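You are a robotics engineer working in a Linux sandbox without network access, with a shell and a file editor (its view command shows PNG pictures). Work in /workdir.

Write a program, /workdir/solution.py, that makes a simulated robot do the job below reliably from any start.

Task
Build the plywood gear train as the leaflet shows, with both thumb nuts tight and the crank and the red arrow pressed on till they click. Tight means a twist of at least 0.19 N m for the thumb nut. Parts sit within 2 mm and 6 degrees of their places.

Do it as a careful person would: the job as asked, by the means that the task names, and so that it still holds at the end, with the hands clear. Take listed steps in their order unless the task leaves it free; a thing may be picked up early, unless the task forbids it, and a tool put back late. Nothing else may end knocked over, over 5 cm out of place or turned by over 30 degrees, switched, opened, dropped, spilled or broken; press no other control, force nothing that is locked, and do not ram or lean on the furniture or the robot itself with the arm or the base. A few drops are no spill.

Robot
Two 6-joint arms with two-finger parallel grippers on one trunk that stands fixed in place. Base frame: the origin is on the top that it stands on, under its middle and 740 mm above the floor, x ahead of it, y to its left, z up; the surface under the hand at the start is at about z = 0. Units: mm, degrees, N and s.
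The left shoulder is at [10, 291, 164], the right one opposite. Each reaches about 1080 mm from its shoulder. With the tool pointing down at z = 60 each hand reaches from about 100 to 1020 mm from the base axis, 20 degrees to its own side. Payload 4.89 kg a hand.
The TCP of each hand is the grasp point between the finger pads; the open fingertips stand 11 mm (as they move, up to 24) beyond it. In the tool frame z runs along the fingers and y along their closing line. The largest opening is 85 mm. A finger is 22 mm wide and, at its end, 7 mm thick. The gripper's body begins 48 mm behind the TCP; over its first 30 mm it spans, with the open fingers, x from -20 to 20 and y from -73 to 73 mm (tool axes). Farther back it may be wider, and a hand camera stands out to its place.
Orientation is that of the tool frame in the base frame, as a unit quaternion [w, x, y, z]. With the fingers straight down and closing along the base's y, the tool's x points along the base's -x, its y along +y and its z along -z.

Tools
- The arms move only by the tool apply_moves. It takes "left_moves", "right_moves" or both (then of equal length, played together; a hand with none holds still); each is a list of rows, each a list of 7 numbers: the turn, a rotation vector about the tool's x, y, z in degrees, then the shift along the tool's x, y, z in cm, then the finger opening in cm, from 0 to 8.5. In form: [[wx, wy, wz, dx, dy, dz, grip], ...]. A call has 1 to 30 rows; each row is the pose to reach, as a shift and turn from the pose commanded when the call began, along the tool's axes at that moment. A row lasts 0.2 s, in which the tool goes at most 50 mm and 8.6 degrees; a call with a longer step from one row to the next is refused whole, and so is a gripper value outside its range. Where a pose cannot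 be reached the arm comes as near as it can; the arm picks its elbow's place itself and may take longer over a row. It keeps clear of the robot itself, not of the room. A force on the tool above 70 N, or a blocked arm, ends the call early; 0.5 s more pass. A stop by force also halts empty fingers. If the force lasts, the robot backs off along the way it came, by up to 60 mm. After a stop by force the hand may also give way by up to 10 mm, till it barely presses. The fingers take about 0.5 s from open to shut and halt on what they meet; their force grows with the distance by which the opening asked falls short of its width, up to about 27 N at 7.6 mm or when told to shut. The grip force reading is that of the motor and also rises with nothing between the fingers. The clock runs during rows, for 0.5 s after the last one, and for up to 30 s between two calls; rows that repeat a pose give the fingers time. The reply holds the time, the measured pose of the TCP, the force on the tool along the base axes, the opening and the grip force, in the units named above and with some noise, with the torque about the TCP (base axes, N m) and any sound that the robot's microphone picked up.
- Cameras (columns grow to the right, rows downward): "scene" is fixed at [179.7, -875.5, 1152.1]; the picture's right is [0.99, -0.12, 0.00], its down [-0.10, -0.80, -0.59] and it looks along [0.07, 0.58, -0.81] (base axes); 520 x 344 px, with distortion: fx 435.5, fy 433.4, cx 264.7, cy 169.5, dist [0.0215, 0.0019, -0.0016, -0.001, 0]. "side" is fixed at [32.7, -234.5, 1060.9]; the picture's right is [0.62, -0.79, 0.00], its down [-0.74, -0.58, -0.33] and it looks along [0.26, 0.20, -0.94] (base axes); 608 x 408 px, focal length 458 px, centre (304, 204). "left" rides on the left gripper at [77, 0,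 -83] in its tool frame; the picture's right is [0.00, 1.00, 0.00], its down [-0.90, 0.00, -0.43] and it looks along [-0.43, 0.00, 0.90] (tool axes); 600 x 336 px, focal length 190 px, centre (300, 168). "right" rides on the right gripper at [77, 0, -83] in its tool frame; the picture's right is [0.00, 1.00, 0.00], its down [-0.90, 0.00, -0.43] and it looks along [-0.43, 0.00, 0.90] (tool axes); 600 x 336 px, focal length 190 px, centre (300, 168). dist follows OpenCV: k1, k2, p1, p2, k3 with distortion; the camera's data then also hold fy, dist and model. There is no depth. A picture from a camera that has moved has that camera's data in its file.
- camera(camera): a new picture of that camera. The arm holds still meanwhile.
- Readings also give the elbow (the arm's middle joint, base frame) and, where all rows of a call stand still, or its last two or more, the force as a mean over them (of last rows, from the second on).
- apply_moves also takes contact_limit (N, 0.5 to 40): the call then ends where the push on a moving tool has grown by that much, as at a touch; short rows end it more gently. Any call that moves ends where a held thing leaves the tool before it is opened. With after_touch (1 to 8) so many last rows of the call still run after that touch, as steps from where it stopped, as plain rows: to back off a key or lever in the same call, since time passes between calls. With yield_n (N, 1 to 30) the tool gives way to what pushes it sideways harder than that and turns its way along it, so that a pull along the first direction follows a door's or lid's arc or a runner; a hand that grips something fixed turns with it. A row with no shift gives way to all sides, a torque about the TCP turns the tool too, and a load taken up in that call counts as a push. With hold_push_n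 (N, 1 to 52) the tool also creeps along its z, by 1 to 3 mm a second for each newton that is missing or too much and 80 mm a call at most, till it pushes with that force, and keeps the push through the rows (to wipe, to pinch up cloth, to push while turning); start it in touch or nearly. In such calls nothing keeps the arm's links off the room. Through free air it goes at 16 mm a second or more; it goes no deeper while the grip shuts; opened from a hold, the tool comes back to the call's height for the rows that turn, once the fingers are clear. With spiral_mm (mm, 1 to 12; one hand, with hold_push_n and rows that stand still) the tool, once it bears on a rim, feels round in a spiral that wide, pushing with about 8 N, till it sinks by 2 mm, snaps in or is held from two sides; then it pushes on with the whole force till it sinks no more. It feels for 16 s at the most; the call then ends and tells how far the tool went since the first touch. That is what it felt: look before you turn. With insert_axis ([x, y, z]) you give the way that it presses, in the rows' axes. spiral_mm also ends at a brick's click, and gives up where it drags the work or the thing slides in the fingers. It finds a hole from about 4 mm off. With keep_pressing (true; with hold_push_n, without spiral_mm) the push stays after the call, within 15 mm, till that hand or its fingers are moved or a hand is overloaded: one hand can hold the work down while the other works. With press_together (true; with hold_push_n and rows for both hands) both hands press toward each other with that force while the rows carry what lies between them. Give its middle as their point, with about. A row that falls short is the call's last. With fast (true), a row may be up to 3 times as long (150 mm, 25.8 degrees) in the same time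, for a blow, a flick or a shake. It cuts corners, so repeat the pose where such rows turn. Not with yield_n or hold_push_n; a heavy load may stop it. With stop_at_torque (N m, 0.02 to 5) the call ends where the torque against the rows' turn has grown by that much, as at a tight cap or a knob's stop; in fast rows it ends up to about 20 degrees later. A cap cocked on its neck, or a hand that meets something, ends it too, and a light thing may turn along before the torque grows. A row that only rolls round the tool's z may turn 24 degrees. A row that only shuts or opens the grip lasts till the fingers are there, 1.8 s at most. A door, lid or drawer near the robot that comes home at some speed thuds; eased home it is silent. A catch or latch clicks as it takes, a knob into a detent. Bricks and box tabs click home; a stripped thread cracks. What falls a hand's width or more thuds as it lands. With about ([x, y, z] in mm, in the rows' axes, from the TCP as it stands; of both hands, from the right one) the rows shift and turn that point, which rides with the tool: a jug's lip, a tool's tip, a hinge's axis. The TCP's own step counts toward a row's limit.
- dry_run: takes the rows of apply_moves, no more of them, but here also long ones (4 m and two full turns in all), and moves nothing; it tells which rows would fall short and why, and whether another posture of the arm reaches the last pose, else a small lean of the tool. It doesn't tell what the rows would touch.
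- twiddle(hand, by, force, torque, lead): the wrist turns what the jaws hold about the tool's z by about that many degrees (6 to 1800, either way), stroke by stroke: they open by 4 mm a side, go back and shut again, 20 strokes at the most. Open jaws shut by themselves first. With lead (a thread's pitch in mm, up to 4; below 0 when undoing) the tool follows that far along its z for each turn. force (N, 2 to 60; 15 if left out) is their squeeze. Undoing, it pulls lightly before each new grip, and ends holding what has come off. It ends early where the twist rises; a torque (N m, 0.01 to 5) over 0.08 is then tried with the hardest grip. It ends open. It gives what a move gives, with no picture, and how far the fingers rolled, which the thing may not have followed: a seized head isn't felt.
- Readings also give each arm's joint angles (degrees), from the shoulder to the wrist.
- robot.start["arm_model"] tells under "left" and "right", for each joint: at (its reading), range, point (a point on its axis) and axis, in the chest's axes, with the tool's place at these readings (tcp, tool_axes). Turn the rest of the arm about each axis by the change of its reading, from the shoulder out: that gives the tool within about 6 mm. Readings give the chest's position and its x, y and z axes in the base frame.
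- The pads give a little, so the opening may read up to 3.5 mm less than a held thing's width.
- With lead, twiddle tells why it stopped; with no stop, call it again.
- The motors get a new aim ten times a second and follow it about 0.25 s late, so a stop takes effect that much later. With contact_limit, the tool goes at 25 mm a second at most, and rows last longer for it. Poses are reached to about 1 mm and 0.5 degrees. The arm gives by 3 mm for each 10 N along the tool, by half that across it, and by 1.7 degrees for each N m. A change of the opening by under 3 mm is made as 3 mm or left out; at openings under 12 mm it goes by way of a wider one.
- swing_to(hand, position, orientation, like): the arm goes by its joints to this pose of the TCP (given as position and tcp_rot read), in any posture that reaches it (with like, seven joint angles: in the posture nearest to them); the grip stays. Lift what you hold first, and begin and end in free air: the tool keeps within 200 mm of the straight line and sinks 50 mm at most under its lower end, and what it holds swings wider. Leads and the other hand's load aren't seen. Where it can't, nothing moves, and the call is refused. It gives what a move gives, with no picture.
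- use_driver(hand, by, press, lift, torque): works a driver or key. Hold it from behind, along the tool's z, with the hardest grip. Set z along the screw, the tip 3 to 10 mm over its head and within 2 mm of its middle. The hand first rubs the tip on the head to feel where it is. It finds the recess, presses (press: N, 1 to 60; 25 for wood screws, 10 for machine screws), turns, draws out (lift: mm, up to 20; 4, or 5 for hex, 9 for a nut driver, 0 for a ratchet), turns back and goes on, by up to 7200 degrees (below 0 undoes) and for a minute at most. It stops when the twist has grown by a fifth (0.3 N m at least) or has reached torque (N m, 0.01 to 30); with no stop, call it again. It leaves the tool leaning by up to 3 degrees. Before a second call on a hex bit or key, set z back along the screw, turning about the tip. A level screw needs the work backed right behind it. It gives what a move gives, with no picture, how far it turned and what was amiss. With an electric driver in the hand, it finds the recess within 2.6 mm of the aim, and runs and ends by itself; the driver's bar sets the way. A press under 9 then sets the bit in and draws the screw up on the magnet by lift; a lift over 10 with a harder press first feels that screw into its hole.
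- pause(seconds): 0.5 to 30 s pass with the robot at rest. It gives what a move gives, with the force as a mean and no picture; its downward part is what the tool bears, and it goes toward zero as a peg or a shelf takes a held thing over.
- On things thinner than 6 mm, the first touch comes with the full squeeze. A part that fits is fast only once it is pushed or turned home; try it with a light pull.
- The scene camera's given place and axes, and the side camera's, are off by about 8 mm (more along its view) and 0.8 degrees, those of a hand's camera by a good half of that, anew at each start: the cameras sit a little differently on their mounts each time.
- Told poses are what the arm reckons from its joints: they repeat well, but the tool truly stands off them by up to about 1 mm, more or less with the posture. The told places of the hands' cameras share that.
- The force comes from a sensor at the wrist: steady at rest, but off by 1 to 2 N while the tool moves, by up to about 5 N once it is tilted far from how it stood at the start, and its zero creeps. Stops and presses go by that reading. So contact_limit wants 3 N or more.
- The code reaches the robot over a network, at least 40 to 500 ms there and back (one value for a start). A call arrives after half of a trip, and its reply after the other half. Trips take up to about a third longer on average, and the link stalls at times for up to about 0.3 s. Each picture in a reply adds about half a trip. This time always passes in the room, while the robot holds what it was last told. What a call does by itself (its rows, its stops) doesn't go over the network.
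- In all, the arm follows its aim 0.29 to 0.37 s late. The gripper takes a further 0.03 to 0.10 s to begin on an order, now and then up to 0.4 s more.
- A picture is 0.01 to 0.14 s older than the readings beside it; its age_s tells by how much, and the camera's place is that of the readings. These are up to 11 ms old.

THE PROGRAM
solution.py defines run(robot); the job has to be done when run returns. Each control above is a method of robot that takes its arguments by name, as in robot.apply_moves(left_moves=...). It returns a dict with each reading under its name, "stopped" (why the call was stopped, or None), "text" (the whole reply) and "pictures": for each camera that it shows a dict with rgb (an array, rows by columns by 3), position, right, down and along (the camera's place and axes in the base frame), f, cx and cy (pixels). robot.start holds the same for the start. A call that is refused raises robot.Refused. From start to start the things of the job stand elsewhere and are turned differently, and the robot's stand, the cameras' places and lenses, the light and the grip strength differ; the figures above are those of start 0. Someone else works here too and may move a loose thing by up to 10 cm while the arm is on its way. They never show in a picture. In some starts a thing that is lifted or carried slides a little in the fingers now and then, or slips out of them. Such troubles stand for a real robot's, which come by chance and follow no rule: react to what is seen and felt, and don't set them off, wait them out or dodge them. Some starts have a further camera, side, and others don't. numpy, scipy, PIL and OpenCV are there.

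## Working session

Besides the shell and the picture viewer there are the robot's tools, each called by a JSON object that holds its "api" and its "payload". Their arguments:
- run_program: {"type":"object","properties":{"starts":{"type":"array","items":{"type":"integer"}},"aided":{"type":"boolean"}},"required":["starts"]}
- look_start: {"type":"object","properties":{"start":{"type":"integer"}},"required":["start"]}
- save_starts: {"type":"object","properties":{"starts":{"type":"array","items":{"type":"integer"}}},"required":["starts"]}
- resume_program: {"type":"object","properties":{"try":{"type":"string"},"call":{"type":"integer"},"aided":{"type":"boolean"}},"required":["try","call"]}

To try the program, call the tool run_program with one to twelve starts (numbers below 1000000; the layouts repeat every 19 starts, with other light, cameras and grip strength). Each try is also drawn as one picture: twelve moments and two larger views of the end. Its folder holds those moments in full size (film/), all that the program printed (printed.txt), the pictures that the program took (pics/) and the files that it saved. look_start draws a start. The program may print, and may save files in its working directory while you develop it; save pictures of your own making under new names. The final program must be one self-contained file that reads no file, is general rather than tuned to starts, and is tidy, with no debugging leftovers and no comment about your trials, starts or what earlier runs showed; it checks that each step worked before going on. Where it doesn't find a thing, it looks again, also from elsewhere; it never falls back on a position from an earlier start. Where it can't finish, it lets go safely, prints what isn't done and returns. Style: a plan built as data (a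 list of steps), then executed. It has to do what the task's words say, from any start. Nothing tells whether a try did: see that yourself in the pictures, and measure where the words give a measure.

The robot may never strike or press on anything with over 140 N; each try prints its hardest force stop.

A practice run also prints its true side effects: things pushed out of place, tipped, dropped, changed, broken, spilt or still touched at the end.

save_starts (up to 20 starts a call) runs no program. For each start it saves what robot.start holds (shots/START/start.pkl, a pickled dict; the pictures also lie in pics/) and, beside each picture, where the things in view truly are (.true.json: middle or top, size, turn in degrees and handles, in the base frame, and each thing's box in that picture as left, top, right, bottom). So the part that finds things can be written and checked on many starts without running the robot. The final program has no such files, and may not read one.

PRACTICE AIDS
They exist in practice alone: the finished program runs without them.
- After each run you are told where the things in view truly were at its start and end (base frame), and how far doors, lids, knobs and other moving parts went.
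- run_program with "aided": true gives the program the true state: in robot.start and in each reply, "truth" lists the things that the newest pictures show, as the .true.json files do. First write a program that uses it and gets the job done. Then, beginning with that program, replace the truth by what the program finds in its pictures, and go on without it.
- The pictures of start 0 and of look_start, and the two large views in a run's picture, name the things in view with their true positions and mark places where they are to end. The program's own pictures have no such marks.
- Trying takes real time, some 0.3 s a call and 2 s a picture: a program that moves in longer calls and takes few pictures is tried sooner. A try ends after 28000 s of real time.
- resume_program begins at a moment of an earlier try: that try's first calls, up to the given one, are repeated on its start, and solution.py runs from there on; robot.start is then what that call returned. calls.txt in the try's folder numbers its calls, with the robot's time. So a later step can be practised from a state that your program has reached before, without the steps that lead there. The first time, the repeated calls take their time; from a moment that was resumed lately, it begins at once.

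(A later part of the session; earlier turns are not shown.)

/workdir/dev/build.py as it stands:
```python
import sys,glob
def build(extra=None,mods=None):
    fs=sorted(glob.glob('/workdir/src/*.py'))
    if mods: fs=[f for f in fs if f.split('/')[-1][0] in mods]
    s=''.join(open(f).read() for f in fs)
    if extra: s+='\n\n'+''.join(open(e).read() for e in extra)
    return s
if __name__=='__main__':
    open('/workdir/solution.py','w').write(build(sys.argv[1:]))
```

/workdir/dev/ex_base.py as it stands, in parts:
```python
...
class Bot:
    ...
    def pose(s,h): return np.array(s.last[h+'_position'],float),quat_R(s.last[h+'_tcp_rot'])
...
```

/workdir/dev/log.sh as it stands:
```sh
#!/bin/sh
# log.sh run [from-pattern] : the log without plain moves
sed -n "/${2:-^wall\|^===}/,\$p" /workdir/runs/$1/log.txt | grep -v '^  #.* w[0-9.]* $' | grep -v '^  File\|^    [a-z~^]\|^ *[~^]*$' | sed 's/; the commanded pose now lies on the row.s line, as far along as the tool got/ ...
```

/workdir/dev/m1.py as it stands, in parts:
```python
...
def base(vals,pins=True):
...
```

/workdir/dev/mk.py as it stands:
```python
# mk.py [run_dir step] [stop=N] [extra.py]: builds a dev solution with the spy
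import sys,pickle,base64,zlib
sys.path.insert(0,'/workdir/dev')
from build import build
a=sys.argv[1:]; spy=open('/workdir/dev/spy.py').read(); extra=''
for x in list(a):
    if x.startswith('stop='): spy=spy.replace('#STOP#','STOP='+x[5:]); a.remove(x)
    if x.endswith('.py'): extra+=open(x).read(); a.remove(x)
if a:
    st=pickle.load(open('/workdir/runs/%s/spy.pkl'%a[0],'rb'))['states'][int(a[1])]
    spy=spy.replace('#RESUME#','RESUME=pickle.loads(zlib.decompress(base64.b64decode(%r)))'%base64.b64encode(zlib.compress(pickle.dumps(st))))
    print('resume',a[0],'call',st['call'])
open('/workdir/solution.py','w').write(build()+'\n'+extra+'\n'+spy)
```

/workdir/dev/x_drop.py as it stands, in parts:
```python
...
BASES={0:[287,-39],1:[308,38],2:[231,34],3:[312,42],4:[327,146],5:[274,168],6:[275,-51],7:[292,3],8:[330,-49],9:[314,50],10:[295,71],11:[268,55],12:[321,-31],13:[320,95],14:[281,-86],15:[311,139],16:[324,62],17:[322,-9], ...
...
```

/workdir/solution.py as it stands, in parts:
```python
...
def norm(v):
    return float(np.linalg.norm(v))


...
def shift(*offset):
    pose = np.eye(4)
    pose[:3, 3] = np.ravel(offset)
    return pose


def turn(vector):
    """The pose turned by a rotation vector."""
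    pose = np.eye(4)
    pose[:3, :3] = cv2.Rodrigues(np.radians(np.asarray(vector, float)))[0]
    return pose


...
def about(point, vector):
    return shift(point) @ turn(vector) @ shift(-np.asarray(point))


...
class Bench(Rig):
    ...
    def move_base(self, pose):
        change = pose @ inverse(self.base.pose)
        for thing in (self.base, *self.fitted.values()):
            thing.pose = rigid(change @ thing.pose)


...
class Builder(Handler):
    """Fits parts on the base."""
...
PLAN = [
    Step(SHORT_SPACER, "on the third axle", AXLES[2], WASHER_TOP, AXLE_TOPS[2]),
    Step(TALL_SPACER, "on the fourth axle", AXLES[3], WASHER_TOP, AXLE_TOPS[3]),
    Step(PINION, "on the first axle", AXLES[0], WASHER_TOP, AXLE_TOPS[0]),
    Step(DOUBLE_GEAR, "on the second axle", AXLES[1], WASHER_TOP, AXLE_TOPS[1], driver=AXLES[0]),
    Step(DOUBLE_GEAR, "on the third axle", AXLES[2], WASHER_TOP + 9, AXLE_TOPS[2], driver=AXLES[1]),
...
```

```bash
cd /workdir && sh dev/log.sh 027_start101 'step 9' 200 | head -22; echo; sh dev/log.sh 027_start105 'step 6' 200 | awk '/TROUBLE/{n=NR} {a[NR]=$0} END{for(i=n-8;i<n+14;i++)print a[i]}'; echo;  sh dev/log.sh 027_start111 'step 11' 200 | head -64
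```

```text
=== step 9 the thumb nut tight on the first post call 334 clock 597.4
 spot 337 0.93 thumb nut c[ 166.34 -253.15    6.  ] yaw -99.4 tilt 0.0 ~err[ 0.3 -0.1 -0. ] yaw 64 tilt 0
 round 4 thumb nut c[ 166.37 -253.14    6.  ] yaw -98.2 tilt 0.0 ~err[-30.6 -50.1  -0. ] yaw 62 tilt 0
   sups walk_round [0.2, 0.15] 
 move right direct lean 20/20 worth 1.42 width 25 open 41 daring 0 goal [256.76  59.06  62.  ] tilt 0
TROUBLE #350 the thumb nut seems to have moved
the thumb nut tight on the first post: the thumb nut seems to have moved
 spot 354 0.90 thumb nut c[ 197.44 -203.13    6.  ] yaw -58.4 tilt 0.0 ~err[ 0.4 -0.1 -0. ] yaw 62 tilt 0
 spot 357 0.84 thumb nut c[ 197.46 -203.09    6.  ] yaw -58.0 tilt 0.0 ~err[ 0.5 -0.1 -0. ] yaw 62 tilt 0
 spot 367 0.67 thumb nut c[ 197.47 -203.33    6.01] yaw -59.5 tilt 0.0 ~err[ 0.5 -0.3  0. ] yaw 62 tilt 0
 round 4 thumb nut c[ 197.47 -203.34    6.01] yaw -59.8 tilt 0.0 ~err[ 0.5 -0.3  0. ] yaw 62 tilt 0
   sups walk_round [0.46, 0.21] 
 move right direct lean 0/0 worth 1.90 width 25 open 41 daring 0 goal [256.76  59.06  62.  ] tilt 0
  #372 dry_run every row is in reach
   felt False miss [ 0.3 -0.1  0.2] 
   sups seize [0.04, 0.61, 0.51] 
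 load 378 sup 0.49 d [-0.4  0.4 -0. ] [ 0.  -0.5 -0.2] thumb nut c[256.48  58.25 114.25] yaw 99.9 tilt 0.5 ~err[0.5 0.2 0.2] yaw -141 tilt 0
 base sup 0.61 d [-0.12  0.31] 0.21 err[0.3 0.  0. ] yaw -80 tilt 0
   felt False miss [0.2 0.3 0.3] h 81.3
 load 381 sup 0.52 d [ 0.  -0.1 -0. ] [ 0.  -0.5  0.1] thumb nut c[256.42  59.7   87.41] yaw 99.8 tilt 0.4 ~err[ 0.4 -0.3 -0.6] yaw -141 tilt 1
 base sup 0.61 d [-0.09 -0.01] -0.31 err[ 0.2  0.  -0. ] yaw -80 tilt 0
  #382 672s  r8 contact=8.0 p[256.7  56.3  94.2] F[0.  0.  0.3] T[0.02 0.01 0.04] w26.0 stopped in row 8 (right hand): TOUCH

 onpin 262 -0.4 pillar sleeve c[202.3    9.13  37.55] yaw 93.4 tilt 0.0 ~err[ 0.3  0.1 -0.4] yaw 38 tilt 0
   sups find_on_pin [0.66, 0.66, 0.42, 0.4, 0.35, 0.29, 0.29, 0.22, 0.18] 
 done None local [ 0.01  0.19 -0.45] spin -0.0 pillar sleeve c[202.3    9.13  37.55] yaw 93.4 tilt 0.0 ~err[ 0.3  0.1 -0.4] yaw 38 tilt 0
=== step 7 the pillar sleeve on the second post call 263 clock 459.3
 spot 266 0.98 pillar sleeve c[ 337.   -388.99   34.  ] yaw 136.4 tilt 0.0 ~err[ 0.  0. -0.] yaw 17 tilt 0
 move right direct lean 0/0 worth 2.29 width 18 open 34 daring 0 goal [389.22 132.17  20.  ] tilt 0
  #271 dry_run every row is in reach
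   felt False miss [ 0.2 -0.3  0.1] 
TROUBLE #275 the fingers did not close on the pillar sleeve as they should
the pillar sleeve on the second post: the fingers did not close on the pillar sleeve as they should
 spot 279 0.93 pillar sleeve c[ 326.21 -329.96   34.  ] yaw -35.3 tilt 0.0 ~err[ 0.2  0.  -0. ] yaw 19 tilt 0
 spot 282 0.87 pillar sleeve c[ 326.27 -329.93   34.  ] yaw -35.3 tilt 0.0 ~err[ 0.3  0.1 -0. ] yaw 19 tilt 0
 spot 292 0.86 pillar sleeve c[ 326.03 -329.9    34.  ] yaw -35.3 tilt 0.0 ~err[ 0.   0.1 -0. ] yaw 19 tilt 0
 round 4 pillar sleeve c[ 326.03 -329.88   34.  ] yaw -35.3 tilt 0.0 ~err[ 0.   0.1 -0. ] yaw 19 tilt 0
   sups walk_round [0.57] 
 move right direct lean 0/0 worth 2.29 width 18 open 34 daring 0 goal [389.22 132.17  20.  ] tilt 0
  #298 dry_run every row is in reach
   felt False miss [-0.3  0.3 -0.3] 
   sups seize [0.71, 0.71, 0.64, 0.59] 
 load 304 sup 0.54 d [-0.3 -0.   0. ] [-0.  -0.1 -0. ] pillar sleeve c[389.21 131.44 126.16] yaw 33.4 tilt 0.0 ~err[0.2 0.4 0.2] yaw 88 tilt 0
 base sup 0.62 d [-0.19  0.13] 0.03 err[ 0.6 -0.3 -0. ] yaw 33 tilt 0
   felt False miss [ 0.3 -0.9  0.4] h 81.4

=== step 11 the arrow pressed on the output gear call 404 clock 1158.4
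 base sup 0.63 d [ 0.69 -0.18] -0.16 err[ 0.6  0.3 -0. ] yaw -2 tilt 0
 shaft 415 output gear c[387.33  58.37  65.15] yaw -2.0 tilt 0.1 ~err[0.3 0.4 0.2] yaw 178 tilt 0
   sups   [0.35, 0.24, 0.2, 0.2, 0.21, 0.21, 0.2, 0.21, 0.22]
 spot 420 0.66 arrow c[ 307.5 -142.7   22. ] yaw -157.3 tilt 0.0 ~err[ 0.5  0.3 -0. ] yaw -156 tilt 0
 move right direct lean 0/0 worth 1.46 width 22 open 38 daring 0 goal [387.44  58.5   79.8 ] tilt 0
  #425 dry_run every row is in reach
   felt False miss [ 0. -0. -0.] 
TROUBLE #429 the fingers did not close on the arrow as they should
the arrow pressed on the output gear: the fingers did not close on the arrow as they should
 base sup 0.64 d [-0.23 -0.09] 0.01 err[ 0.3  0.2 -0. ] yaw -2 tilt 0
 shaft 441 output gear c[387.1   58.3   65.15] yaw -2.0 tilt 0.1 ~err[0.1 0.3 0.2] yaw 178 tilt 0
   sups   [0.36, 0.24, 0.21, 0.21, 0.22, 0.23, 0.21, 0.22, 0.24]
 spot 446 0.66 arrow c[ 278.54 -186.53   22.  ] yaw -156.2 tilt 0.0 ~err[-0.5  0.5 -0. ] yaw -156 tilt 0
 spot 449 0.68 arrow c[ 278.62 -186.64   22.  ] yaw -156.2 tilt 0.0 ~err[-0.4  0.4  0. ] yaw -156 tilt 0
 spot 458 0.69 arrow c[ 278.43 -186.64   22.  ] yaw -156.2 tilt 0.0 ~err[-0.6  0.4  0. ] yaw -156 tilt 0
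 round 4 arrow c[ 278.39 -186.66   22.  ] yaw -156.1 tilt 0.0 ~err[-0.6  0.3  0. ] yaw -156 tilt 0
   sups walk_round [0.49] 
 move right direct lean 0/0 worth 1.47 width 22 open 38 daring 0 goal [387.21  58.42  79.8 ] tilt 0
  #463 dry_run every row is in reach
   felt False miss [ 0.1 -0.2 -0.2] 
   sups seize [0.48, 0.47, 0.48, 0.48] 
  #467 1294s  r28  p[362.6  -4.  166.2] F[-0.7 -0.6  1.5] T[ 0.08 -0.11  0.05] w0.0 heard: thud | stopped in row 22 (right hand): the held thing left the tool
TROUBLE #467 the arrow slipped out of the fingers
the arrow pressed on the output gear: the arrow slipped out of the fingers
 base sup 0.63 d [0.19 0.04] 0.00 err[0.5 0.3 0. ] yaw -2 tilt 0
 shaft 478 output gear c[387.29  58.34  65.15] yaw -2.0 tilt 0.1 ~err[0.3 0.3 0.2] yaw 178 tilt 0
   sups   [0.35, 0.22, 0.2, 0.21, 0.22, 0.21, 0.21, 0.2, 0.23]
 spot 483 0.63 arrow c[327.66   6.06  11.19] yaw -152.6 tilt 89.0 ~err[-0.3  0.1  2.2] yaw 1 tilt 90
 spot 487 0.59 arrow c[327.92   6.07  10.24] yaw 1.8 tilt 90.1 ~err[-0.1  0.1  1.2] yaw 1 tilt 90
 spot 496 0.65 arrow c[328.61   6.07   9.76] yaw 4.1 tilt 90.4 ~err[0.6 0.1 0.8] yaw 1 tilt 90
 round 4 arrow c[328.62   6.06   9.73] yaw 4.3 tilt 90.5 ~err[0.6 0.1 0.7] yaw 1 tilt 90
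   sups walk_round [0.54] 
 move left interim lean 21/61 worth 0.19 width 22 open 30 daring 0 goal [345.01 258.58  28.02] tilt 30
  #501 dry_run every row is in reach
   felt False miss [ 0.2  0.1 -0.1] 
   sups seize [0.41, 0.46] 
 load 507 sup 0.72 d [-0.3  0.1  0. ] [-0.   0.2 -0.1] arrow c[350.46 269.49 119.38] yaw 154.2 tilt 29.8 ~err[0.5 0.5 0.4] yaw 154 tilt 30
  #508 1391s  l30 contact=4 p[353.6 249.5  50.8] F[ 2.3  0.8 -0.3] T[-0.03  0.21  0.29] w21.6 stopped in row 30 (left hand): TOUCH
   felt True miss [ 0.3 -0.1  1.9] h 22.3
 spot 513 0.80 arrow c[353.04 264.97  22.  ] yaw 149.1 tilt 0.0 ~err[ 1. -0. -0.] yaw 149 tilt 0
 spot 522 0.82 arrow c[353.13 265.1   22.  ] yaw 148.9 tilt 0.0 ~err[1.1 0.1 0. ] yaw 149 tilt 0
 round 4 arrow c[353.1 265.1  22. ] yaw 148.9 tilt 0.0 ~err[1.1 0.1 0. ] yaw 149 tilt 0
   sups walk_round [0.56] 
 move left direct lean 0/0 worth 1.47 width 22 open 38 daring 0 goal [387.39  58.46  79.8 ] tilt 0
  #527 dry_run every row is in reach
   felt False miss [ 0.2 -0.3 -0. ] 
   sups seize [0.6, 0.57] 
 load 533 sup 0.55 d [-0.4 -0.2  0. ] [-0.   0.2 -0.8] arrow c[386.75  48.09 113.66] yaw -1.3 tilt 0.3 ~err[-0.3  0.1 -0.3] yaw -1 tilt 0
 base sup 0.66 d [ 0.33 -0.  ] 0.02 err[ 0.8  0.3 -0. ] yaw -2 tilt 0
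   felt False miss [-0.6  0.  -0.6] h 97.3
 load 536 sup 0.53 d [-0. -0.  0.] [-0.   0.1 -0.1] arrow c[386.76  47.52 103.24] yaw -2.2 tilt 0.4 ~err[-0.2  0.5  0.2] yaw -2 tilt 0
 base sup 0.68 d [-0.16  0.14] -0.03 err[ 0.7  0.4 -0. ] yaw -2 tilt 0
  #537 1445s  l8 contact=8.0 p[388.1  57.8 105.9] F[-0.1  0.7  0.5] T[-0.09  0.14  0.01] w21.6 heard: snap | stopped in row 8 (left hand): TOUCH
   felt True miss [ 0.4 -0.5  5.3] h 80.3
   felt False miss [-0.3  0.1  0.9] h 81.5
 base sup 0.67 d [-0.03  0.03] -0.00 err[ 0.7  0.4 -0. ] yaw -2 tilt 0
 onpin 541 0.2 arrow c[386.93  47.52  86.03] yaw -1.9 tilt 0.0 ~err[-0.1  0.5  0. ] yaw -2 tilt 0
   sups find_on_pin [0.54, 0.54, 0.16, 0.14] 
 base sup 0.68 d [ 0.23 -0.21] -0.02 err[ 0.9  0.2 -0. ] yaw -2 tilt 0
 point 552 False arrow c[387.13  47.29  86.03] yaw -2.1 tilt 0.0 ~err[0.1 0.3 0. ] yaw -2 tilt 0 base yaw -1.7
 done None local [-0.32 -0.11  0.23] spin -0.4 arrow c[387.13  47.29  86.03] yaw -2.1 tilt 0.0 ~err[0.1 0.3 0. ] yaw -2 tilt 0
=== step 12 the crank pressed on the drive pinion call 552 clock 1470.3
 base sup 0.62 d [-0.15 -0.19] 0.02 err[ 0.7  0.  -0. ] yaw -2 tilt 0
```

```bash
cd /workdir && grep -h '^TROUBLE' runs/01[4-9]*/log.txt runs/027*/log.txt | sed 's/TROUBLE #[0-9]* //' | sort | uniq -c | sort -rn; grep -h ' base sup' runs/01[4-9]*/log.txt runs/027*/log.txt | awk '{print $3}' | sort -n | awk '{a[NR]=$1} END{print NR, a[1],a[2],a[3],a[5],a[10],a[20],a[int(NR/2)]}'; cat dev/x_drop.py
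```

```text
     10 no short spacer is to be seen
      9 there is no clear way for the right hand
      8 the pillar sleeve is no longer where it was
      8 the drive pinion has moved
      7 the thumb nut does not get tight
      7 the pillar sleeve has moved
      7 neither hand can take the tall spacer where it lies
      7 neither hand can take the pillar sleeve where it lies
      7 neither hand can take the crank where it lies
      6 the pillar sleeve can't be taken the right way
      6 the left hand met something on its way
      6 neither hand can take the thumb nut where it lies
      5 the thumb nut slipped out of the fingers
      5 no crank is to be seen
      5 neither hand can take the arrow where it lies
      4 there is no clear way to the pillar sleeve
      4 the fingers did not close on the arrow as they should
      3 the fingers did not close on the tall spacer as they should
      3 the fingers did not close on the pillar sleeve as they should
      3 the fingers did not close on the double gear as they should
      3 the double gear slipped out of the fingers
      2 the thumb nut seems to have moved
      2 the tall spacer slipped out of the fingers
      2 the tall spacer meets nothing where its seat should be
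      2 the short spacer slipped out of the fingers
      2 the short spacer is no longer where it was
      2 the right hand has no room over the base
      2 the pillar sleeve slipped out of the fingers
      2 the arrow slipped out of the fingers
      1 there is no clear way for the left hand
      1 the thumb nut is not down on its seat
      1 the thumb nut has moved
      1 the short spacer is not on its pin
      1 the robot refused a move: row 1 steps farther than a row can; nothing moved
      1 the output gear slipped out of the fingers
      1 the output gear seems to have moved
      1 the drive pinion slipped out of the fingers
      1 the crank slipped out of the fingers
      1 the crank is not on its pin
      1 the crank is no longer where it was
1513 0.23 0.31 0.31 0.32 0.36 0.41 0.59
# development only: lets go of the load over the base on purpose, to practise the recovery
BASES={0:[287,-39],1:[308,38],2:[231,34],3:[312,42],4:[327,146],5:[274,168],6:[275,-51],7:[292,3],8:[330,-49],9:[314,50],10:[295,71],11:[268,55],12:[321,-31],13:[320,95],14:[281,-86],15:[311,139],16:[324,62],17:[322,-9],18:[287,-57]}
DROPS_AT={4:{1:25,3:0,7:20,11:15},10:{2:15,6:0,9:20,12:0},16:{0:0,4:30,10:0,12:25},18:{3:30,5:15,9:0,11:0}}
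_bring=Builder.bring_over
def bring_over(self,arm,step,twin):
    c=[t for t in self.robot.start['truth'] if 'base' in t['name']][0]['centre'][:2]
    todo=DROPS_AT.get(min(BASES,key=lambda n:norm(np.subtract(BASES[n],c))),{}); i=PLAN.index(step)
    if i in todo:
        off=todo.pop(i); a=np.random.default_rng(i+int(self.robot.clock)).uniform(0,360)
        if off: self.travel(arm,shift(off*toward(a))@self.over(arm,step,twin,HOVER))
        else: _bring(self,arm,step,twin)
        print('DROP',step,off,'at',self.robot.n)
        part,arm.load=arm.load,None
        self.set_grip(arm,arm.span+12); self.set_grip(arm,0); arm.load=part
        self.call('pause',seconds=.5)
    _bring(self,arm,step,twin)
Builder.bring_over=bring_over
```

```bash
cd /workdir && export OMP_NUM_THREADS=1 OPENBLAS_NUM_THREADS=1 && cat >> dev/x_drop.py <<'E'
def layout_of(b):
    c=[t for t in b.robot.start['truth'] if 'base' in t['name']][0]['centre'][:2]
    return min(BASES,key=lambda n:norm(np.subtract(BASES[n],c)))
SHIFTS={2:{('bring_over',0):(50,40,8),('bring_over',5):(-30,60,-5)},9:{('bring_over',3):(-20,-90,10),('bring_over',8):(15,10,3),('read_shaft',None):(40,-40,0)},
        12:{('screw_down',9):(-50,30,4),('bring_over',6):(8,-5,0)},13:{('press_home',11):(30,-50,-4),('bring_over',1):(-70,-60,-15)}}
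def shifting(name):
    old=getattr(Builder,name)
    def new(self,*a):
        step=next((x for x in a if isinstance(x,Step)),None); key=(name,step and PLAN.index(step))
        todo=SHIFTS.get(layout_of(self),{})
        if key in todo:
            x,y,w=todo.pop(key); print('SHIFT',key,x,y,w,'at',self.robot.n)
            self.move_base(shift(x,y,0)@about(self.base.pose[:3,3],w*Z)@self.base.pose)
        return old(self,*a)
    setattr(Builder,name,new)
    for s in PLAN:
        if s.fasten is old: s.fasten=new
for name in('bring_over','read_shaft','screw_down','press_home'): shifting(name)
_straighten=Builder.straighten; ONCE={2:{12:15},7:{11:-12}}
def straighten(self,arm,step,twin):
    off=ONCE.get(layout_of(self),{}).pop(PLAN.index(step),0)
    if off: print('ASKEW',off)
    _straighten(self,arm,step,twin@turn(off*Z))
Builder.straighten=straighten
E
python dev/mk.py dev/x_drop.py && python -c "
import importlib.util,sys
s=importlib.util.spec_from_file_location('s','/workdir/solution.py'); m=importlib.util.module_from_spec(s); sys.modules['s']=m; s.loader.exec_module(m); print([x.fasten is m.Builder.press_home for x in m.PLAN])"
```

```text
[False, False, False, False, False, False, False, False, False, False, False, True, True]
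```

{"api": "run_program", "payload": {"starts": [97,102,104,107,108,118,124,130,132], "aided": true}}

```text
start 97: the program ran to its end; ended at 992 s after 416 calls; force stops 0; side effects: none; picture: runs/028_start97/film.png
truly, at the start (base frame, mm): gear train base middle [231.0, 34.0, 37.0], turned 176.0 degrees; drive pinion middle [145.0, 263.0, 34.0], turned 88.0 degrees; double gear middle [315.0, 345.0, 24.0], turned -78.0 degrees; double gear middle [400.0, 311.0, 8.0], turned 18.0 degrees; output gear middle [327.0, 530.0, 25.0], turned -24.0 degrees; short spacer middle [164.0, 494.0, 5.0], turned 60.0 degrees; tall spacer middle [252.0, 367.0, 25.0], turned -138.0 degrees; pillar sleeve middle [137.0, -79.0, 18.0], turned -24.0 degrees; pillar sleeve middle [295.0, -237.0, 34.0], turned -167.0 degrees; bridge plate middle [346.0, -247.0, 28.0], turned -87.0 degrees; thumb nut middle [357.0, -76.0, 6.0], turned 39.0 degrees; thumb nut middle [232.0, -101.0, 6.0], turned -169.0 degrees; crank middle [240.0, -210.0, 27.0], turned -133.0 degrees; arrow middle [224.0, -408.0, 6.0], turned -89.0 degrees; gear train leaflet middle [563.0, 1.0, 133.0], turned -91.0 degrees; gear parts board middle [271.0, 336.0, 8.0], turned -91.0 degrees
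truly, at the end (base frame, mm): gear train base middle [231.0, 28.0, 37.0], turned 176.0 degrees; drive pinion middle [295.0, 24.0, 56.0], turned -4.0 degrees; double gear middle [210.0, 30.0, 39.0], turned -4.0 degrees; double gear middle [252.0, 27.0, 30.0], turned -4.0 degrees; output gear middle [168.0, 32.0, 65.0], turned -3.0 degrees; short spacer middle [210.0, 30.0, 27.0], turned -137.0 degrees; tall spacer middle [168.0, 32.0, 31.0], turned -93.0 degrees; pillar sleeve middle [343.0, 20.0, 38.0], turned -38.0 degrees; pillar sleeve middle [119.0, 36.0, 38.0], turned 107.0 degrees; bridge plate middle [231.0, 28.0, 59.0], turned 176.0 degrees; thumb nut middle [343.0, 20.0, 68.0], turned -127.0 degrees; thumb nut middle [120.0, 36.0, 74.0], turned -78.0 degrees; crank middle [240.0, -210.0, 27.0], turned -133.0 degrees; arrow middle [224.0, -408.0, 6.0], turned -89.0 degrees; gear parts board middle [271.0, 336.0, 8.0], turned -91.0 degrees; bridge parts board middle [284.0, -250.0, 13.0], turned -87.0 degrees
['step 10 '] ['#416 neither hand has room over the base', '#416 neither hand has room over the base', '#416 neither hand has room over the base', '#416 neither hand has room over the base', '#416 neither hand has room over the base', '#416 neither hand has room over the base', '#416 neither hand has room over the base', '#416 neither hand has room over the base'] ['Stopped, because the thumb nut tight on the second post went', 'END clock 992.3 cpu 52 MB 351']

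start 102: the program ran to its end; ended at 1533 s after 609 calls; force stops 0; side effects: none; picture: runs/028_start102/film.png
truly, at the start (base frame, mm): gear train base middle [292.0, 3.0, 37.0], turned -84.0 degrees; drive pinion middle [187.0, 475.0, 34.0], turned -76.0 degrees; double gear middle [305.0, 341.0, 24.0], turned 14.0 degrees; double gear middle [172.0, -63.0, 8.0], turned 125.0 degrees; output gear middle [160.0, 363.0, 35.0], turned 28.0 degrees; short spacer middle [129.0, 297.0, 5.0], turned -76.0 degrees; tall spacer middle [243.0, 339.0, 25.0], turned 49.0 degrees; pillar sleeve middle [149.0, -298.0, 18.0], turned -29.0 degrees; pillar sleeve middle [288.0, -276.0, 34.0], turned 45.0 degrees; bridge plate middle [332.0, -305.0, 28.0], turned -90.0 degrees; thumb nut middle [391.0, -186.0, 6.0], turned 52.0 degrees; thumb nut middle [239.0, -430.0, 22.0], turned -173.0 degrees; crank middle [234.0, -320.0, 27.0], turned 179.0 degrees; arrow middle [148.0, -348.0, 6.0], turned -161.0 degrees; gear train leaflet middle [561.0, -45.0, 133.0], turned -90.0 degrees; gear parts board middle [270.0, 290.0, 8.0], turned -90.0 degrees
truly, at the end (base frame, mm): gear train base middle [289.0, 2.0, 37.0], turned -84.0 degrees; drive pinion middle [283.0, 65.0, 57.0], turned 98.0 degrees; double gear middle [291.0, -19.0, 39.0], turned -80.0 degrees; double gear middle [287.0, 23.0, 30.0], turned -88.0 degrees; output gear middle [296.0, -62.0, 65.0], turned 96.0 degrees; tall spacer middle [296.0, -62.0, 31.0], turned 126.0 degrees; pillar sleeve middle [300.0, -110.0, 38.0], turned -150.0 degrees; pillar sleeve middle [279.0, 113.0, 38.0], turned -83.0 degrees; bridge plate middle [289.0, 2.0, 59.0], turned -84.0 degrees; thumb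 nut middle [278.0, 113.0, 68.0], turned -55.0 degrees; thumb nut middle [300.0, -110.0, 68.0], turned 69.0 degrees; crank middle [271.0, 64.0, 91.0], turned -84.0 degrees; arrow middle [285.0, -63.0, 86.0], turned -84.0 degrees; gear parts board middle [270.0, 290.0, 8.0], turned -90.0 degrees; bridge parts board middle [270.0, -305.0, 13.0], turned -90.0 degrees
['step 12 '] ['#400 the thumb nut seems to have moved'] ['The gear train is built.', 'END clock 1533.3 cpu 80 MB 350']

start 104: the program ran to its end; ended at 873 s after 494 calls; force stops 0; side effects: none; picture: runs/028_start104/film.png
truly, at the start (base frame, mm): gear train base middle [314.0, 50.0, 37.0], turned 76.0 degrees; drive pinion middle [277.0, 507.0, 34.0], turned -142.0 degrees; double gear middle [364.0, 350.0, 24.0], turned -77.0 degrees; double gear middle [174.0, 185.0, 8.0], turned -52.0 degrees; output gear middle [197.0, 415.0, 33.0], turned -161.0 degrees; short spacer middle [394.0, 280.0, 21.0], turned 55.0 degrees; tall spacer middle [300.0, 371.0, 25.0], turned 155.0 degrees; pillar sleeve middle [442.0, -191.0, 18.0], turned -38.0 degrees; pillar sleeve middle [322.0, -203.0, 34.0], turned -90.0 degrees; bridge plate middle [382.0, -255.0, 28.0], turned -90.0 degrees; thumb nut middle [261.0, -424.0, 6.0], turned 79.0 degrees; thumb nut middle [198.0, -206.0, 6.0], turned 91.0 degrees; crank middle [290.0, -291.0, 27.0], turned -60.0 degrees; arrow middle [172.0, -90.0, 6.0], turned 88.0 degrees; gear train leaflet middle [608.0, 17.0, 133.0], turned -90.0 degrees; gear parts board middle [320.0, 340.0, 8.0], turned -90.0 degrees
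truly, at the end (base frame, mm): gear train base middle [314.0, 50.0, 37.0], turned 76.0 degrees; drive pinion middle [299.0, -12.0, 56.0], turned 76.0 degrees; double gear middle [319.0, 71.0, 39.0], turned 77.0 degrees; double gear middle [309.0, 29.0, 30.0], turned -103.0 degrees; output gear middle [329.0, 112.0, 65.0], turned -103.0 degrees; short spacer middle [319.0, 70.0, 27.0], turned 40.0 degrees; tall spacer middle [329.0, 112.0, 31.0], turned -38.0 degrees; pillar sleeve middle [340.0, 159.0, 38.0], turned 165.0 degrees; pillar sleeve middle [288.0, -59.0, 38.0], turned 130.0 degrees; bridge plate middle [382.0, -253.0, 28.0], turned -90.0 degrees; thumb nut middle [261.0, -424.0, 6.0], turned 79.0 degrees; thumb nut middle [198.0, -206.0, 6.0], turned 91.0 degrees; crank middle [290.0, -291.0, 27.0], turned -60.0 degrees; arrow middle [172.0, -90.0, 6.0], turned 88.0 degrees; gear parts board middle [320.0, 340.0, 8.0], turned -90.0 degrees; bridge parts board middle [320.0, -255.0, 13.0], turned -90.0 degrees
['step 8 t'] ['#304 the base is not where it was', '#330 the base is not where it was', '#356 the base is not where it was', '#382 the base is not where it was', '#408 the base is not where it was', '#434 the base is not where it was', '#460 the base is not where it was', '#486 the base is not where it was'] ['Stopped, because the bridge plate on the sleeves went wrong ', 'END clock 873.2 cpu 62 MB 347']

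start 107: the program ran to its end; ended at 2610 s after 1185 calls; force stops 0; side effects: none; picture: runs/028_start107/film.png
truly, at the start (base frame, mm): gear train base middle [321.0, -31.0, 37.0], turned -154.0 degrees; drive pinion middle [382.0, 398.0, 34.0], turned -96.0 degrees; double gear middle [354.0, 194.0, 24.0], turned -6.0 degrees; double gear middle [232.0, 387.0, 17.0], turned -113.0 degrees; output gear middle [258.0, 170.0, 41.0], turned -78.0 degrees; short spacer middle [404.0, 270.0, 5.0], turned 23.0 degrees; tall spacer middle [298.0, 275.0, 25.0], turned 8.0 degrees; pillar sleeve middle [431.0, -357.0, 18.0], turned 148.0 degrees; pillar sleeve middle [334.0, -377.0, 34.0], turned 76.0 degrees; bridge plate middle [374.0, -380.0, 28.0], turned -92.0 degrees; thumb nut middle [211.0, -426.0, 12.0], turned 62.0 degrees; thumb nut middle [220.0, -185.0, 6.0], turned -50.0 degrees; crank middle [277.0, -365.0, 27.0], turned 18.0 degrees; arrow middle [440.0, -204.0, 6.0], turned 118.0 degrees; gear train leaflet middle [602.0, -36.0, 133.0], turned -85.0 degrees; bridge parts board middle [312.0, -378.0, 13.0], turned -92.0 degrees
truly, at the end (base frame, mm): gear train base middle [322.0, -30.0, 37.0], turned -155.0 degrees; drive pinion middle [379.0, -2.0, 56.0], turned -155.0 degrees; double gear middle [341.0, -20.0, 30.0], turned 25.0 degrees; double gear middle [302.0, -39.0, 39.0], turned -155.0 degrees; output gear middle [264.0, -57.0, 65.0], turned 25.0 degrees; tall spacer middle [264.0, -57.0, 31.0], turned -178.0 degrees; pillar sleeve middle [423.0, 18.0, 38.0], turned -155.0 degrees; pillar sleeve middle [220.0, -77.0, 38.0], turned -68.0 degrees; bridge plate middle [321.0, -29.0, 59.0], turned 25.0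 degrees; thumb nut middle [423.0, 18.0, 68.0], turned -161.0 degrees; thumb nut middle [220.0, -77.0, 68.0], turned 28.0 degrees; crank middle [374.0, 9.0, 91.0], turned -155.0 degrees; arrow middle [259.0, -47.0, 86.0], turned -155.0 degrees; bridge parts board middle [312.0, -378.0, 13.0], turned -92.0 degrees; gear parts board middle [302.0, 247.0, 8.0], turned -85.0 degrees
['step 12 '] ['#375 the thumb nut is not between the fingers', '#403 the thumb nut is no longer where it was', '#811 the thumb nut does not go down', '#903 the thumb nut does not go down'] ['The gear train is built.', 'END clock 2609.5 cpu 289 MB 356']

start 108: the program ran to its end; ended at 1696 s after 699 calls; force stops 0; side effects: none; picture: runs/028_start108/film.png
truly, at the start (base frame, mm): gear train base middle [320.0, 95.0, 37.0], turned -90.0 degrees; drive pinion middle [438.0, 544.0, 34.0], turned -117.0 degrees; double gear middle [364.0, 400.0, 24.0], turned -77.0 degrees; double gear middle [351.0, 558.0, 8.0], turned 98.0 degrees; output gear middle [210.0, 215.0, 25.0], turned -138.0 degrees; short spacer middle [397.0, 297.0, 21.0], turned 27.0 degrees; tall spacer middle [275.0, 387.0, 25.0], turned -88.0 degrees; pillar sleeve middle [250.0, -189.0, 34.0], turned 131.0 degrees; pillar sleeve middle [309.0, -146.0, 34.0], turned -87.0 degrees; bridge plate middle [372.0, -194.0, 28.0], turned -87.0 degrees; thumb nut middle [283.0, -390.0, 6.0], turned -24.0 degrees; thumb nut middle [183.0, -160.0, 6.0], turned -156.0 degrees; crank middle [282.0, -236.0, 27.0], turned -57.0 degrees; arrow middle [414.0, -10.0, 6.0], turned -80.0 degrees; gear train leaflet middle [581.0, 140.0, 133.0], turned -89.0 degrees; gear parts board middle [320.0, 390.0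, 8.0], turned -90.0 degrees
truly, at the end (base frame, mm): gear train base middle [318.0, 95.0, 37.0], turned -90.0 degrees; drive pinion middle [318.0, 159.0, 56.0], turned 89.0 degrees; double gear middle [318.0, 116.0, 30.0], turned -90.0 degrees; double gear middle [318.0, 74.0, 39.0], turned 90.0 degrees; output gear middle [318.0, 31.0, 65.0], turned -90.0 degrees; short spacer middle [318.0, 73.0, 27.0], turned -112.0 degrees; tall spacer middle [318.0, 31.0, 31.0], turned -2.0 degrees; pillar sleeve middle [318.0, -18.0, 38.0], turned -56.0 degrees; pillar sleeve middle [318.0, 207.0, 38.0], turned 68.0 degrees; bridge plate middle [318.0, 95.0, 59.0], turned -90.0 degrees; thumb nut middle [318.0, -17.0, 68.0], turned -162.0 degrees; thumb nut middle [319.0, 207.0, 68.0], turned -107.0 degrees; crank middle [306.0, 159.0, 91.0], turned -91.0 degrees; arrow middle [307.0, 31.0, 86.0], turned -90.0 degrees; gear parts board middle [320.0, 390.0, 8.0], turned -90.0 degrees; bridge parts board middle [310.0, -198.0, 13.0], turned -87.0 degrees
['step 12 '] ['#490 the fingertips do not meet the arrow where it should be', '#522 the arrow is no longer where it was'] ['The gear train is built.', 'END clock 1696.3 cpu 128 MB 357']

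start 118: the program ran to its end; ended at 1626 s after 639 calls; force stops 0; side effects: none; picture: runs/028_start118/film.png
truly, at the start (base frame, mm): gear train base middle [327.0, 146.0, 37.0], turned -92.0 degrees; drive pinion middle [445.0, 550.0, 34.0], turned -106.0 degrees; double gear middle [355.0, 445.0, 24.0], turned -74.0 degrees; double gear middle [221.0, 175.0, 8.0], turned -43.0 degrees; output gear middle [224.0, 547.0, 41.0], turned 128.0 degrees; short spacer middle [311.0, 519.0, 21.0], turned 174.0 degrees; tall spacer middle [290.0, 469.0, 25.0], turned -49.0 degrees; pillar sleeve middle [426.0, -81.0, 18.0], turned -149.0 degrees; pillar sleeve middle [290.0, -97.0, 34.0], turned 27.0 degrees; bridge plate middle [368.0, -152.0, 28.0], turned -91.0 degrees; thumb nut middle [322.0, -327.0, 6.0], turned -65.0 degrees; thumb nut middle [200.0, -172.0, 6.0], turned 50.0 degrees; crank middle [291.0, -163.0, 27.0], turned -103.0 degrees; arrow middle [206.0, -59.0, 6.0], turned 163.0 degrees; gear train leaflet middle [589.0, 197.0, 133.0], turned -94.0 degrees; gear parts board middle [312.0, 433.0, 8.0], turned -87.0 degrees
truly, at the end (base frame, mm): gear train base middle [323.0, 146.0, 37.0], turned -92.0 degrees; drive pinion middle [326.0, 210.0, 56.0], turned -92.0 degrees; double gear middle [322.0, 125.0, 39.0], turned 85.0 degrees; double gear middle [324.0, 167.0, 30.0], turned -92.0 degrees; output gear middle [321.0, 82.0, 65.0], turned -89.0 degrees; short spacer middle [323.0, 125.0, 27.0], turned -173.0 degrees; tall spacer middle [321.0, 82.0, 31.0], turned 116.0 degrees; pillar sleeve middle [328.0, 258.0, 38.0], turned 173.0 degrees; pillar sleeve middle [319.0, 34.0, 38.0], turned 141.0 degrees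; bridge plate middle [323.0, 146.0, 59.0], turned -92.0 degrees; thumb nut middle [319.0, 34.0, 68.0], turned -60.0 degrees; thumb nut middle [328.0, 258.0, 68.0], turned -42.0 degrees; crank middle [314.0, 210.0, 91.0], turned -92.0 degrees; arrow middle [310.0, 83.0, 86.0], turned -92.0 degrees; gear parts board middle [312.0, 433.0, 8.0], turned -87.0 degrees; bridge parts board middle [306.0, -151.0, 13.0], turned -91.0 degrees
['step 12 '] ['#112 the tall spacer slipped out of the fingers', '#206 the double gear slipped out of the fingers', '#330 the pillar sleeve slipped out of the fingers', '#493 the arrow slipped out of the fingers'] ['The gear train is built.', 'END clock 1625.5 cpu 72 MB 350']

start 124: the program ran to its end; ended at 2628 s after 1233 calls; force stops 0; side effects: none; picture: runs/028_start124/film.png
truly, at the start (base frame, mm): gear train base middle [295.0, 71.0, 37.0], turned 33.0 degrees; drive pinion middle [334.0, 234.0, 50.0], turned 69.0 degrees; double gear middle [355.0, 390.0, 24.0], turned -108.0 degrees; double gear middle [168.0, 274.0, 8.0], turned -83.0 degrees; output gear middle [415.0, 252.0, 41.0], turned -64.0 degrees; short spacer middle [196.0, 411.0, 5.0], turned 129.0 degrees; tall spacer middle [311.0, 325.0, 25.0], turned -128.0 degrees; pillar sleeve middle [337.0, -389.0, 34.0], turned 17.0 degrees; pillar sleeve middle [287.0, -227.0, 34.0], turned -83.0 degrees; bridge plate middle [392.0, -270.0, 28.0], turned -89.0 degrees; thumb nut middle [198.0, -139.0, 6.0], turned 92.0 degrees; thumb nut middle [370.0, -86.0, 6.0], turned 36.0 degrees; crank middle [300.0, -308.0, 27.0], turned -59.0 degrees; arrow middle [277.0, -181.0, 22.0], turned 106.0 degrees; gear train leaflet middle [585.0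, 99.0, 133.0], turned -85.0 degrees; gear parts board middle [341.0, 338.0, 8.0], turned -91.0 degrees
truly, at the end (base frame, mm): gear train base middle [294.0, 69.0, 37.0], turned 34.0 degrees; drive pinion middle [242.0, 33.0, 56.0], turned 115.0 degrees; double gear middle [312.0, 81.0, 39.0], turned -126.0 degrees; double gear middle [277.0, 58.0, 30.0], turned -8.0 degrees; output gear middle [347.0, 106.0, 65.0], turned -154.0 degrees; short spacer middle [312.0, 81.0, 27.0], turned -88.0 degrees; tall spacer middle [347.0, 105.0, 31.0], turned -174.0 degrees; pillar sleeve middle [201.0, 6.0, 38.0], turned -43.0 degrees; bridge plate middle [294.0, 69.0, 59.0], turned -146.0 degrees; thumb nut middle [387.0, 132.0, 68.0], turned -38.0 degrees; thumb nut middle [202.0, 6.0, 68.0], turned 113.0 degrees; crank middle [253.0, 39.0, 96.0], turned 115.0 degrees; arrow middle [352.0, 96.0, 86.0], turned 27.0 degrees; gear parts board middle [342.0, 338.0, 8.0], turned -91.0 degrees; bridge parts board middle [330.0, -271.0, 13.0], turned -89.0 degrees
['step 12 '] ['#89 the short spacer slipped out of the fingers', '#203 the drive pinion slipped out of the fingers', '#217 the drive pinion is no longer where it was', '#342 the double gear has turned in the fingers', '#446 the fingers did not close on the pillar sleeve as they sh', '#480 the pillar sleeve slipped out of the fingers', '#583 the thumb nut slipped out of the fingers', '#825 the crank slipped out of the fingers', '#865 the crank is no longer where it was'] ['Stopped, because the crank pressed on the drive pinion went ', 'END clock 2627.8 cpu 398 MB 368']

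start 130: the program ran to its end; ended at 1579 s after 712 calls; force stops 0; side effects: none; picture: runs/028_start130/film.png
truly, at the start (base frame, mm): gear train base middle [324.0, 62.0, 37.0], turned -2.0 degrees; drive pinion middle [250.0, 165.0, 34.0], turned -178.0 degrees; double gear middle [346.0, 356.0, 24.0], turned -81.0 degrees; double gear middle [180.0, 364.0, 8.0], turned 55.0 degrees; output gear middle [380.0, 245.0, 41.0], turned -161.0 degrees; short spacer middle [465.0, 427.0, 5.0], turned -157.0 degrees; tall spacer middle [274.0, 365.0, 25.0], turned 180.0 degrees; pillar sleeve middle [370.0, -50.0, 18.0], turned 12.0 degrees; pillar sleeve middle [315.0, -241.0, 34.0], turned -59.0 degrees; bridge plate middle [361.0, -269.0, 28.0], turned -90.0 degrees; thumb nut middle [172.0, -120.0, 6.0], turned 4.0 degrees; thumb nut middle [431.0, -238.0, 6.0], turned 5.0 degrees; crank middle [296.0, -280.0, 27.0], turned -83.0 degrees; arrow middle [307.0, -143.0, 22.0], turned -156.0 degrees; gear train leaflet middle [612.0, 96.0, 133.0], turned -90.0 degrees; gear parts board middle [301.0, 348.0, 8.0], turned -94.0 degrees
truly, at the end (base frame, mm): gear train base middle [326.0, 63.0, 37.0], turned 0.0 degrees; drive pinion middle [262.0, 64.0, 56.0], turned -1.0 degrees; double gear middle [305.0, 63.0, 30.0], turned 180.0 degrees; double gear middle [347.0, 63.0, 39.0], turned -1.0 degrees; output gear middle [390.0, 62.0, 65.0], turned -2.0 degrees; short spacer middle [347.0, 63.0, 27.0], turned 52.0 degrees; tall spacer middle [390.0, 63.0, 31.0], turned -16.0 degrees; pillar sleeve middle [214.0, 64.0, 38.0], turned -22.0 degrees; pillar sleeve middle [438.0, 62.0, 38.0], turned -112.0 degrees; bridge plate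 middle [326.0, 63.0, 59.0], turned 180.0 degrees; thumb nut middle [214.0, 64.0, 68.0], turned -43.0 degrees; thumb nut middle [438.0, 62.0, 68.0], turned 88.0 degrees; crank middle [262.0, 52.0, 91.0], turned -1.0 degrees; arrow middle [390.0, 51.0, 86.0], turned -1.0 degrees; gear parts board middle [301.0, 348.0, 8.0], turned -94.0 degrees; bridge parts board middle [299.0, -269.0, 13.0], turned -90.0 degrees
['step 12 '] ['#87 the fingers did not close on the short spacer as they shou', '#121 the short spacer slipped out of the fingers', '#261 the double gear slipped out of the fingers', '#477 the thumb nut slipped out of the fingers', '#597 the crank slipped out of the fingers'] ['The gear train is built.', 'END clock 1579.0 cpu 74 MB 344']

start 132: the program ran to its end; ended at 1492 s after 668 calls; force stops 0; side effects: none; picture: runs/028_start132/film.png
truly, at the start (base frame, mm): gear train base middle [287.0, -57.0, 37.0], turned 67.0 degrees; drive pinion middle [461.0, 188.0, 34.0], turned -166.0 degrees; double gear middle [364.0, 250.0, 24.0], turned -77.0 degrees; double gear middle [235.0, 144.0, 24.0], turned 111.0 degrees; output gear middle [368.0, 160.0, 41.0], turned -90.0 degrees; short spacer middle [433.0, 107.0, 5.0], turned -31.0 degrees; tall spacer middle [273.0, 292.0, 25.0], turned 105.0 degrees; pillar sleeve middle [467.0, -356.0, 18.0], turned -105.0 degrees; pillar sleeve middle [336.0, -303.0, 34.0], turned -87.0 degrees; bridge plate middle [398.0, -352.0, 28.0], turned -87.0 degrees; thumb nut middle [183.0, -270.0, 6.0], turned -165.0 degrees; thumb nut middle [208.0, -391.0, 6.0], turned -168.0 degrees; crank middle [331.0, -354.0, 27.0], turned 104.0 degrees; arrow middle [289.0, -553.0, 6.0], turned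 -15.0 degrees; gear train leaflet middle [614.0, -39.0, 133.0], turned -90.0 degrees; bridge parts board middle [336.0, -356.0, 13.0], turned -87.0 degrees
truly, at the end (base frame, mm): 
['step 4 t'] ['#166 the double gear slipped out of the fingers', '#180 the double gear is no longer where it was', '#305 no double gear is to be seen', '#356 no double gear is to be seen', '#408 no double gear is to be seen', '#460 no double gear is to be seen', '#511 no double gear is to be seen', '#563 no double gear is to be seen', '#615 no double gear is to be seen'] ['Stopped, because the double gear on the third axle went wron', 'END clock 1491.6 cpu 235 MB 344']
```

```bash
cd /workdir && sh dev/log.sh 028_start97 'step 10' 200 | head -24; grep -A14 SHIFT runs/028_start97/log.txt | grep -v '^  #.* w[0-9.]* $' | cut -c1-200; echo; sh dev/log.sh 028_start104 'step 8' 200 | head -24
```

```text
=== step 10 the thumb nut tight on the second post call 384 clock 934.0
 spot 387 0.82 thumb nut c[ 231.02 -100.86    6.  ] yaw -169.0 tilt 0.0 ~err[-1.   0.1 -0. ] yaw -169 tilt 0
 round 4 thumb nut c[ 230.92 -100.85    6.  ] yaw -169.0 tilt 0.0 ~err[-1.1  0.1 -0. ] yaw -169 tilt 0
   sups walk_round [0.45, 0.23] 
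 move right direct lean 0/0 worth 1.93 width 25 open 41 daring 0 goal [118.86  36.11  62.  ] tilt 0
  #401 dry_run every row is in reach
   felt False miss [ 0.3  0.2 -0.2] 
   sups seize [0.66, 0.51] 
 load 407 sup 0.44 d [ 0.1  0.3 -0. ] [ 0.  -3.1 -0. ] thumb nut c[118.8   35.47 113.74] yaw -79.1 tilt 3.0 ~err[-0.2 -0.5 -0.3] yaw -78 tilt 0
 base sup 0.57 d [ 0.23 -0.93] -0.01 err[-0.3 -0.9 -0. ] yaw 176 tilt 0
   felt False miss [0.  0.2 0.4] h 81.4
 load 410 sup 0.41 d [-0.1  0.  -0. ] [ 0.  -0.1  0. ] thumb nut c[119.03  35.3   87.43] yaw -79.1 tilt 0.3 ~err[-1.  -0.7 -0.6] yaw -78 tilt 3
 base sup 0.58 d [0.07 0.09] 0.03 err[-0.2 -0.9 -0. ] yaw 176 tilt 0
  #411 981s  r7 contact=8.0 p[115.2  35.5  93.5] F[0.  0.4 1.1] T[-0.06  0.04  0.02] w25.2 stopped in row 7 (right hand): TOUCH
   felt True miss [ 0.3 -0.5  5.6] h 67.4
 base sup 0.54 d [ 0.34 -0.17] 0.14 err[ 0.1 -1.  -0. ] yaw 176 tilt 0
 onpin 414 5.7 thumb nut c[119.71  34.84  73.7 ] yaw -79.0 tilt 0.2 ~err[-0.3 -1.2 -0.3] yaw -78 tilt 0
   sups find_on_pin [0.3, 0.38, 0.37, 0.32] 
TROUBLE #416 neither hand has room over the base
the thumb nut tight on the second post: neither hand has room over the base
TROUBLE #416 neither hand has room over the base
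the thumb nut tight on the second post: neither hand has room over the base
TROUBLE #416 neither hand has room over the base
the thumb nut tight on the second post: neither hand has room over the base
SHIFT ('bring_over', 0) 50 40 8 at 103
 load 106 sup 0.53 d [-0.   0.4 -0. ] [ 0.  -0.1  0. ] short spacer c[259.83  72.54 112.92] yaw 168.9 tilt 0.0 ~err[-0.2  0.5 -0.1] yaw -134 tilt 0
 base sup 0.07 d [0. 0.] 0.00 err[49.4 39.5  0. ] yaw 176 tilt 0
 load 115 sup 0.58 d [ 0.   0.1 -0. ] [ 0.  -0.1  0. ] short spacer c[210.16  35.18 112.64] yaw 161.0 tilt 0.3 ~err[ 0.2  0.2 -0.4] yaw -142 tilt 0
 base sup 0.64 d [ 0.19 -0.15] 0.02 err[-0.1 -0.4  0. ] yaw 176 tilt 0
   felt False miss [ 0.8 -0.1  0.4] h 69.4
 load 118 sup 0.57 d [ 0.1 -0.  -0. ] [ 0.  -0.1  0. ] short spacer c[210.49  35.05  73.96] yaw 161.0 tilt 0.3 ~err[ 0.5  0.1 -0. ] yaw -142 tilt 0
 base sup 0.65 d [0.14 0.16] -0.03 err[ 0.  -0.2  0. ] yaw 176 tilt 0
  #119 247s  l18 contact=8.0 p[210.3  34.6  88.3] F[-0.5 -0.1  1.5] T[0.07 0.03 0.01] w20.0 stopped in row 6 (left hand): the force on the tool changed by as much as was asked; the commanded pose now 
   felt True miss [ 0.7 -0.3 47. ] h 62.8
--
SHIFT ('bring_over', 5) -30 60 -5 at 249
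 load 252 sup 0.57 d [0.4 0.3 0. ] [ 0.  -0.2 -0. ] output gear c[136.97 104.23 133.52] yaw 171.0 tilt 0.1 ~err[-0.   0.2 -0.5] yaw -9 tilt 0
 base sup 0.04 d [0. 0.] 0.00 err[-30.2  59.4  -0. ] yaw 176 tilt 0
 load 261 sup 0.55 d [0.  0.1 0. ] [ 0.  -0.1 -0.1] output gear c[166.93  38.19 133.4 ] yaw 176.0 tilt 0.2 ~err[-0.1  0.2 -0.6] yaw -4 tilt 0
 base sup 0.63 d [0.1  0.44] 0.05 err[-0.2  0.1 -0. ] yaw 176 tilt 0
   felt False miss [-0.4  0.3  0.1] h 65.6
 load 264 sup 0.58 d [-0. -0.  0.] [ 0.  -0.   0.1] output gear c[166.73  38.85  90.9 ] yaw 176.0 tilt 0.2 ~err[-0.3 -0.1 -0.1] yaw -4 tilt 0
 base sup 0.61 d [0.08 0.05] -0.01 err[-0.1  0.1 -0. ] yaw 176 tilt 0
  #265 544s  l10 contact=8.0 p[167.2  38.2  79.8] F[0.2 0.5 2. ] T[-0.06  0.02  0.01] w14.1 stopped in row 10 (left hand): the force on the tool changed by as much as was asked; the commanded pose now
   felt True miss [-0.  -0.1  6.2] h 40.0

=== step 8 the bridge plate on the sleeves call 284 clock 513.0
 spot 287 1.04 bridge plate c[ 382.71 -255.27   28.  ] yaw 90.0 tilt 180.0 ~err[ 0.7 -0.3  0. ] yaw -90 tilt 0
 move right direct lean 0/0 worth 2.26 width 22 open 38 daring 0 goal [314.15  49.96  62.  ] tilt 180
  #292 dry_run every row is in reach
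   felt False miss [ 0.7  0.3 -0.7] 
   sups seize [0.72, 0.66] 
SHIFT ('bring_over', 8) 15 10 3 at 295
 load 298 sup 0.64 d [-0.1  0.1 -0.1] [ 0. -0. -0.] bridge plate c[329.04  60.32 110.97] yaw 79.5 tilt 179.8 ~err[ 0.   0.3 -0. ] yaw -101 tilt 0
 base sup 0.11 d [0. 0.] 0.00 err[15.1 10.   0. ] yaw 76 tilt 0
TROUBLE #304 the base is not where it was
the bridge plate on the sleeves: the base is not where it was
 load 307 sup 0.62 d [ 0.   0.  -0.1] [-0.   0.2 -0. ] bridge plate c[ 382.7  -255.31  118.37] yaw 90.2 tilt 179.6 ~err[ 0.7 -0.3  0.4] yaw -90 tilt 0
  #308 561s  r30 contact=4 p[ 382.8 -254.7   45.3] F[ 0.8 -0.2  1.3] T[0.04 0.09 0.02] w22.0 stopped in row 30 (right hand): TOUCH
   felt True miss [0.4 0.3 3.2] h 25.2
 spot 313 1.04 bridge plate c[ 382.43 -254.58   28.  ] yaw 90.2 tilt 180.0 ~err[0.4 0.4 0. ] yaw -90 tilt 0
 move right direct lean 0/0 worth 2.26 width 22 open 38 daring 0 goal [329.15  59.96  62.  ] tilt 180
  #318 dry_run every row is in reach
   felt False miss [ 0.3 -0.6 -0.3] 
   sups seize [0.73, 0.72] 
 load 324 sup 0.63 d [-0.3  0.1 -0.1] [-0. -0. -0.] bridge plate c[329.83  60.08 110.37] yaw 79.3 tilt 180.0 ~err[ 0.8  0.1 -0.6] yaw -101 tilt 0
 base sup 0.10 d [0. 0.] 0.00 err[15.1 10.   0. ] yaw 76 tilt 0
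TROUBLE #330 the base is not where it was
the bridge plate on the sleeves: the base is not where it was
 load 333 sup 0.6 d [-0.   0.  -0.1] [-0.   0.1 -0. ] bridge plate c[ 382.02 -254.54  118.54] yaw 90.2 tilt 179.9 ~err[ 0.   0.5 -0.5] yaw -90 tilt 0
```

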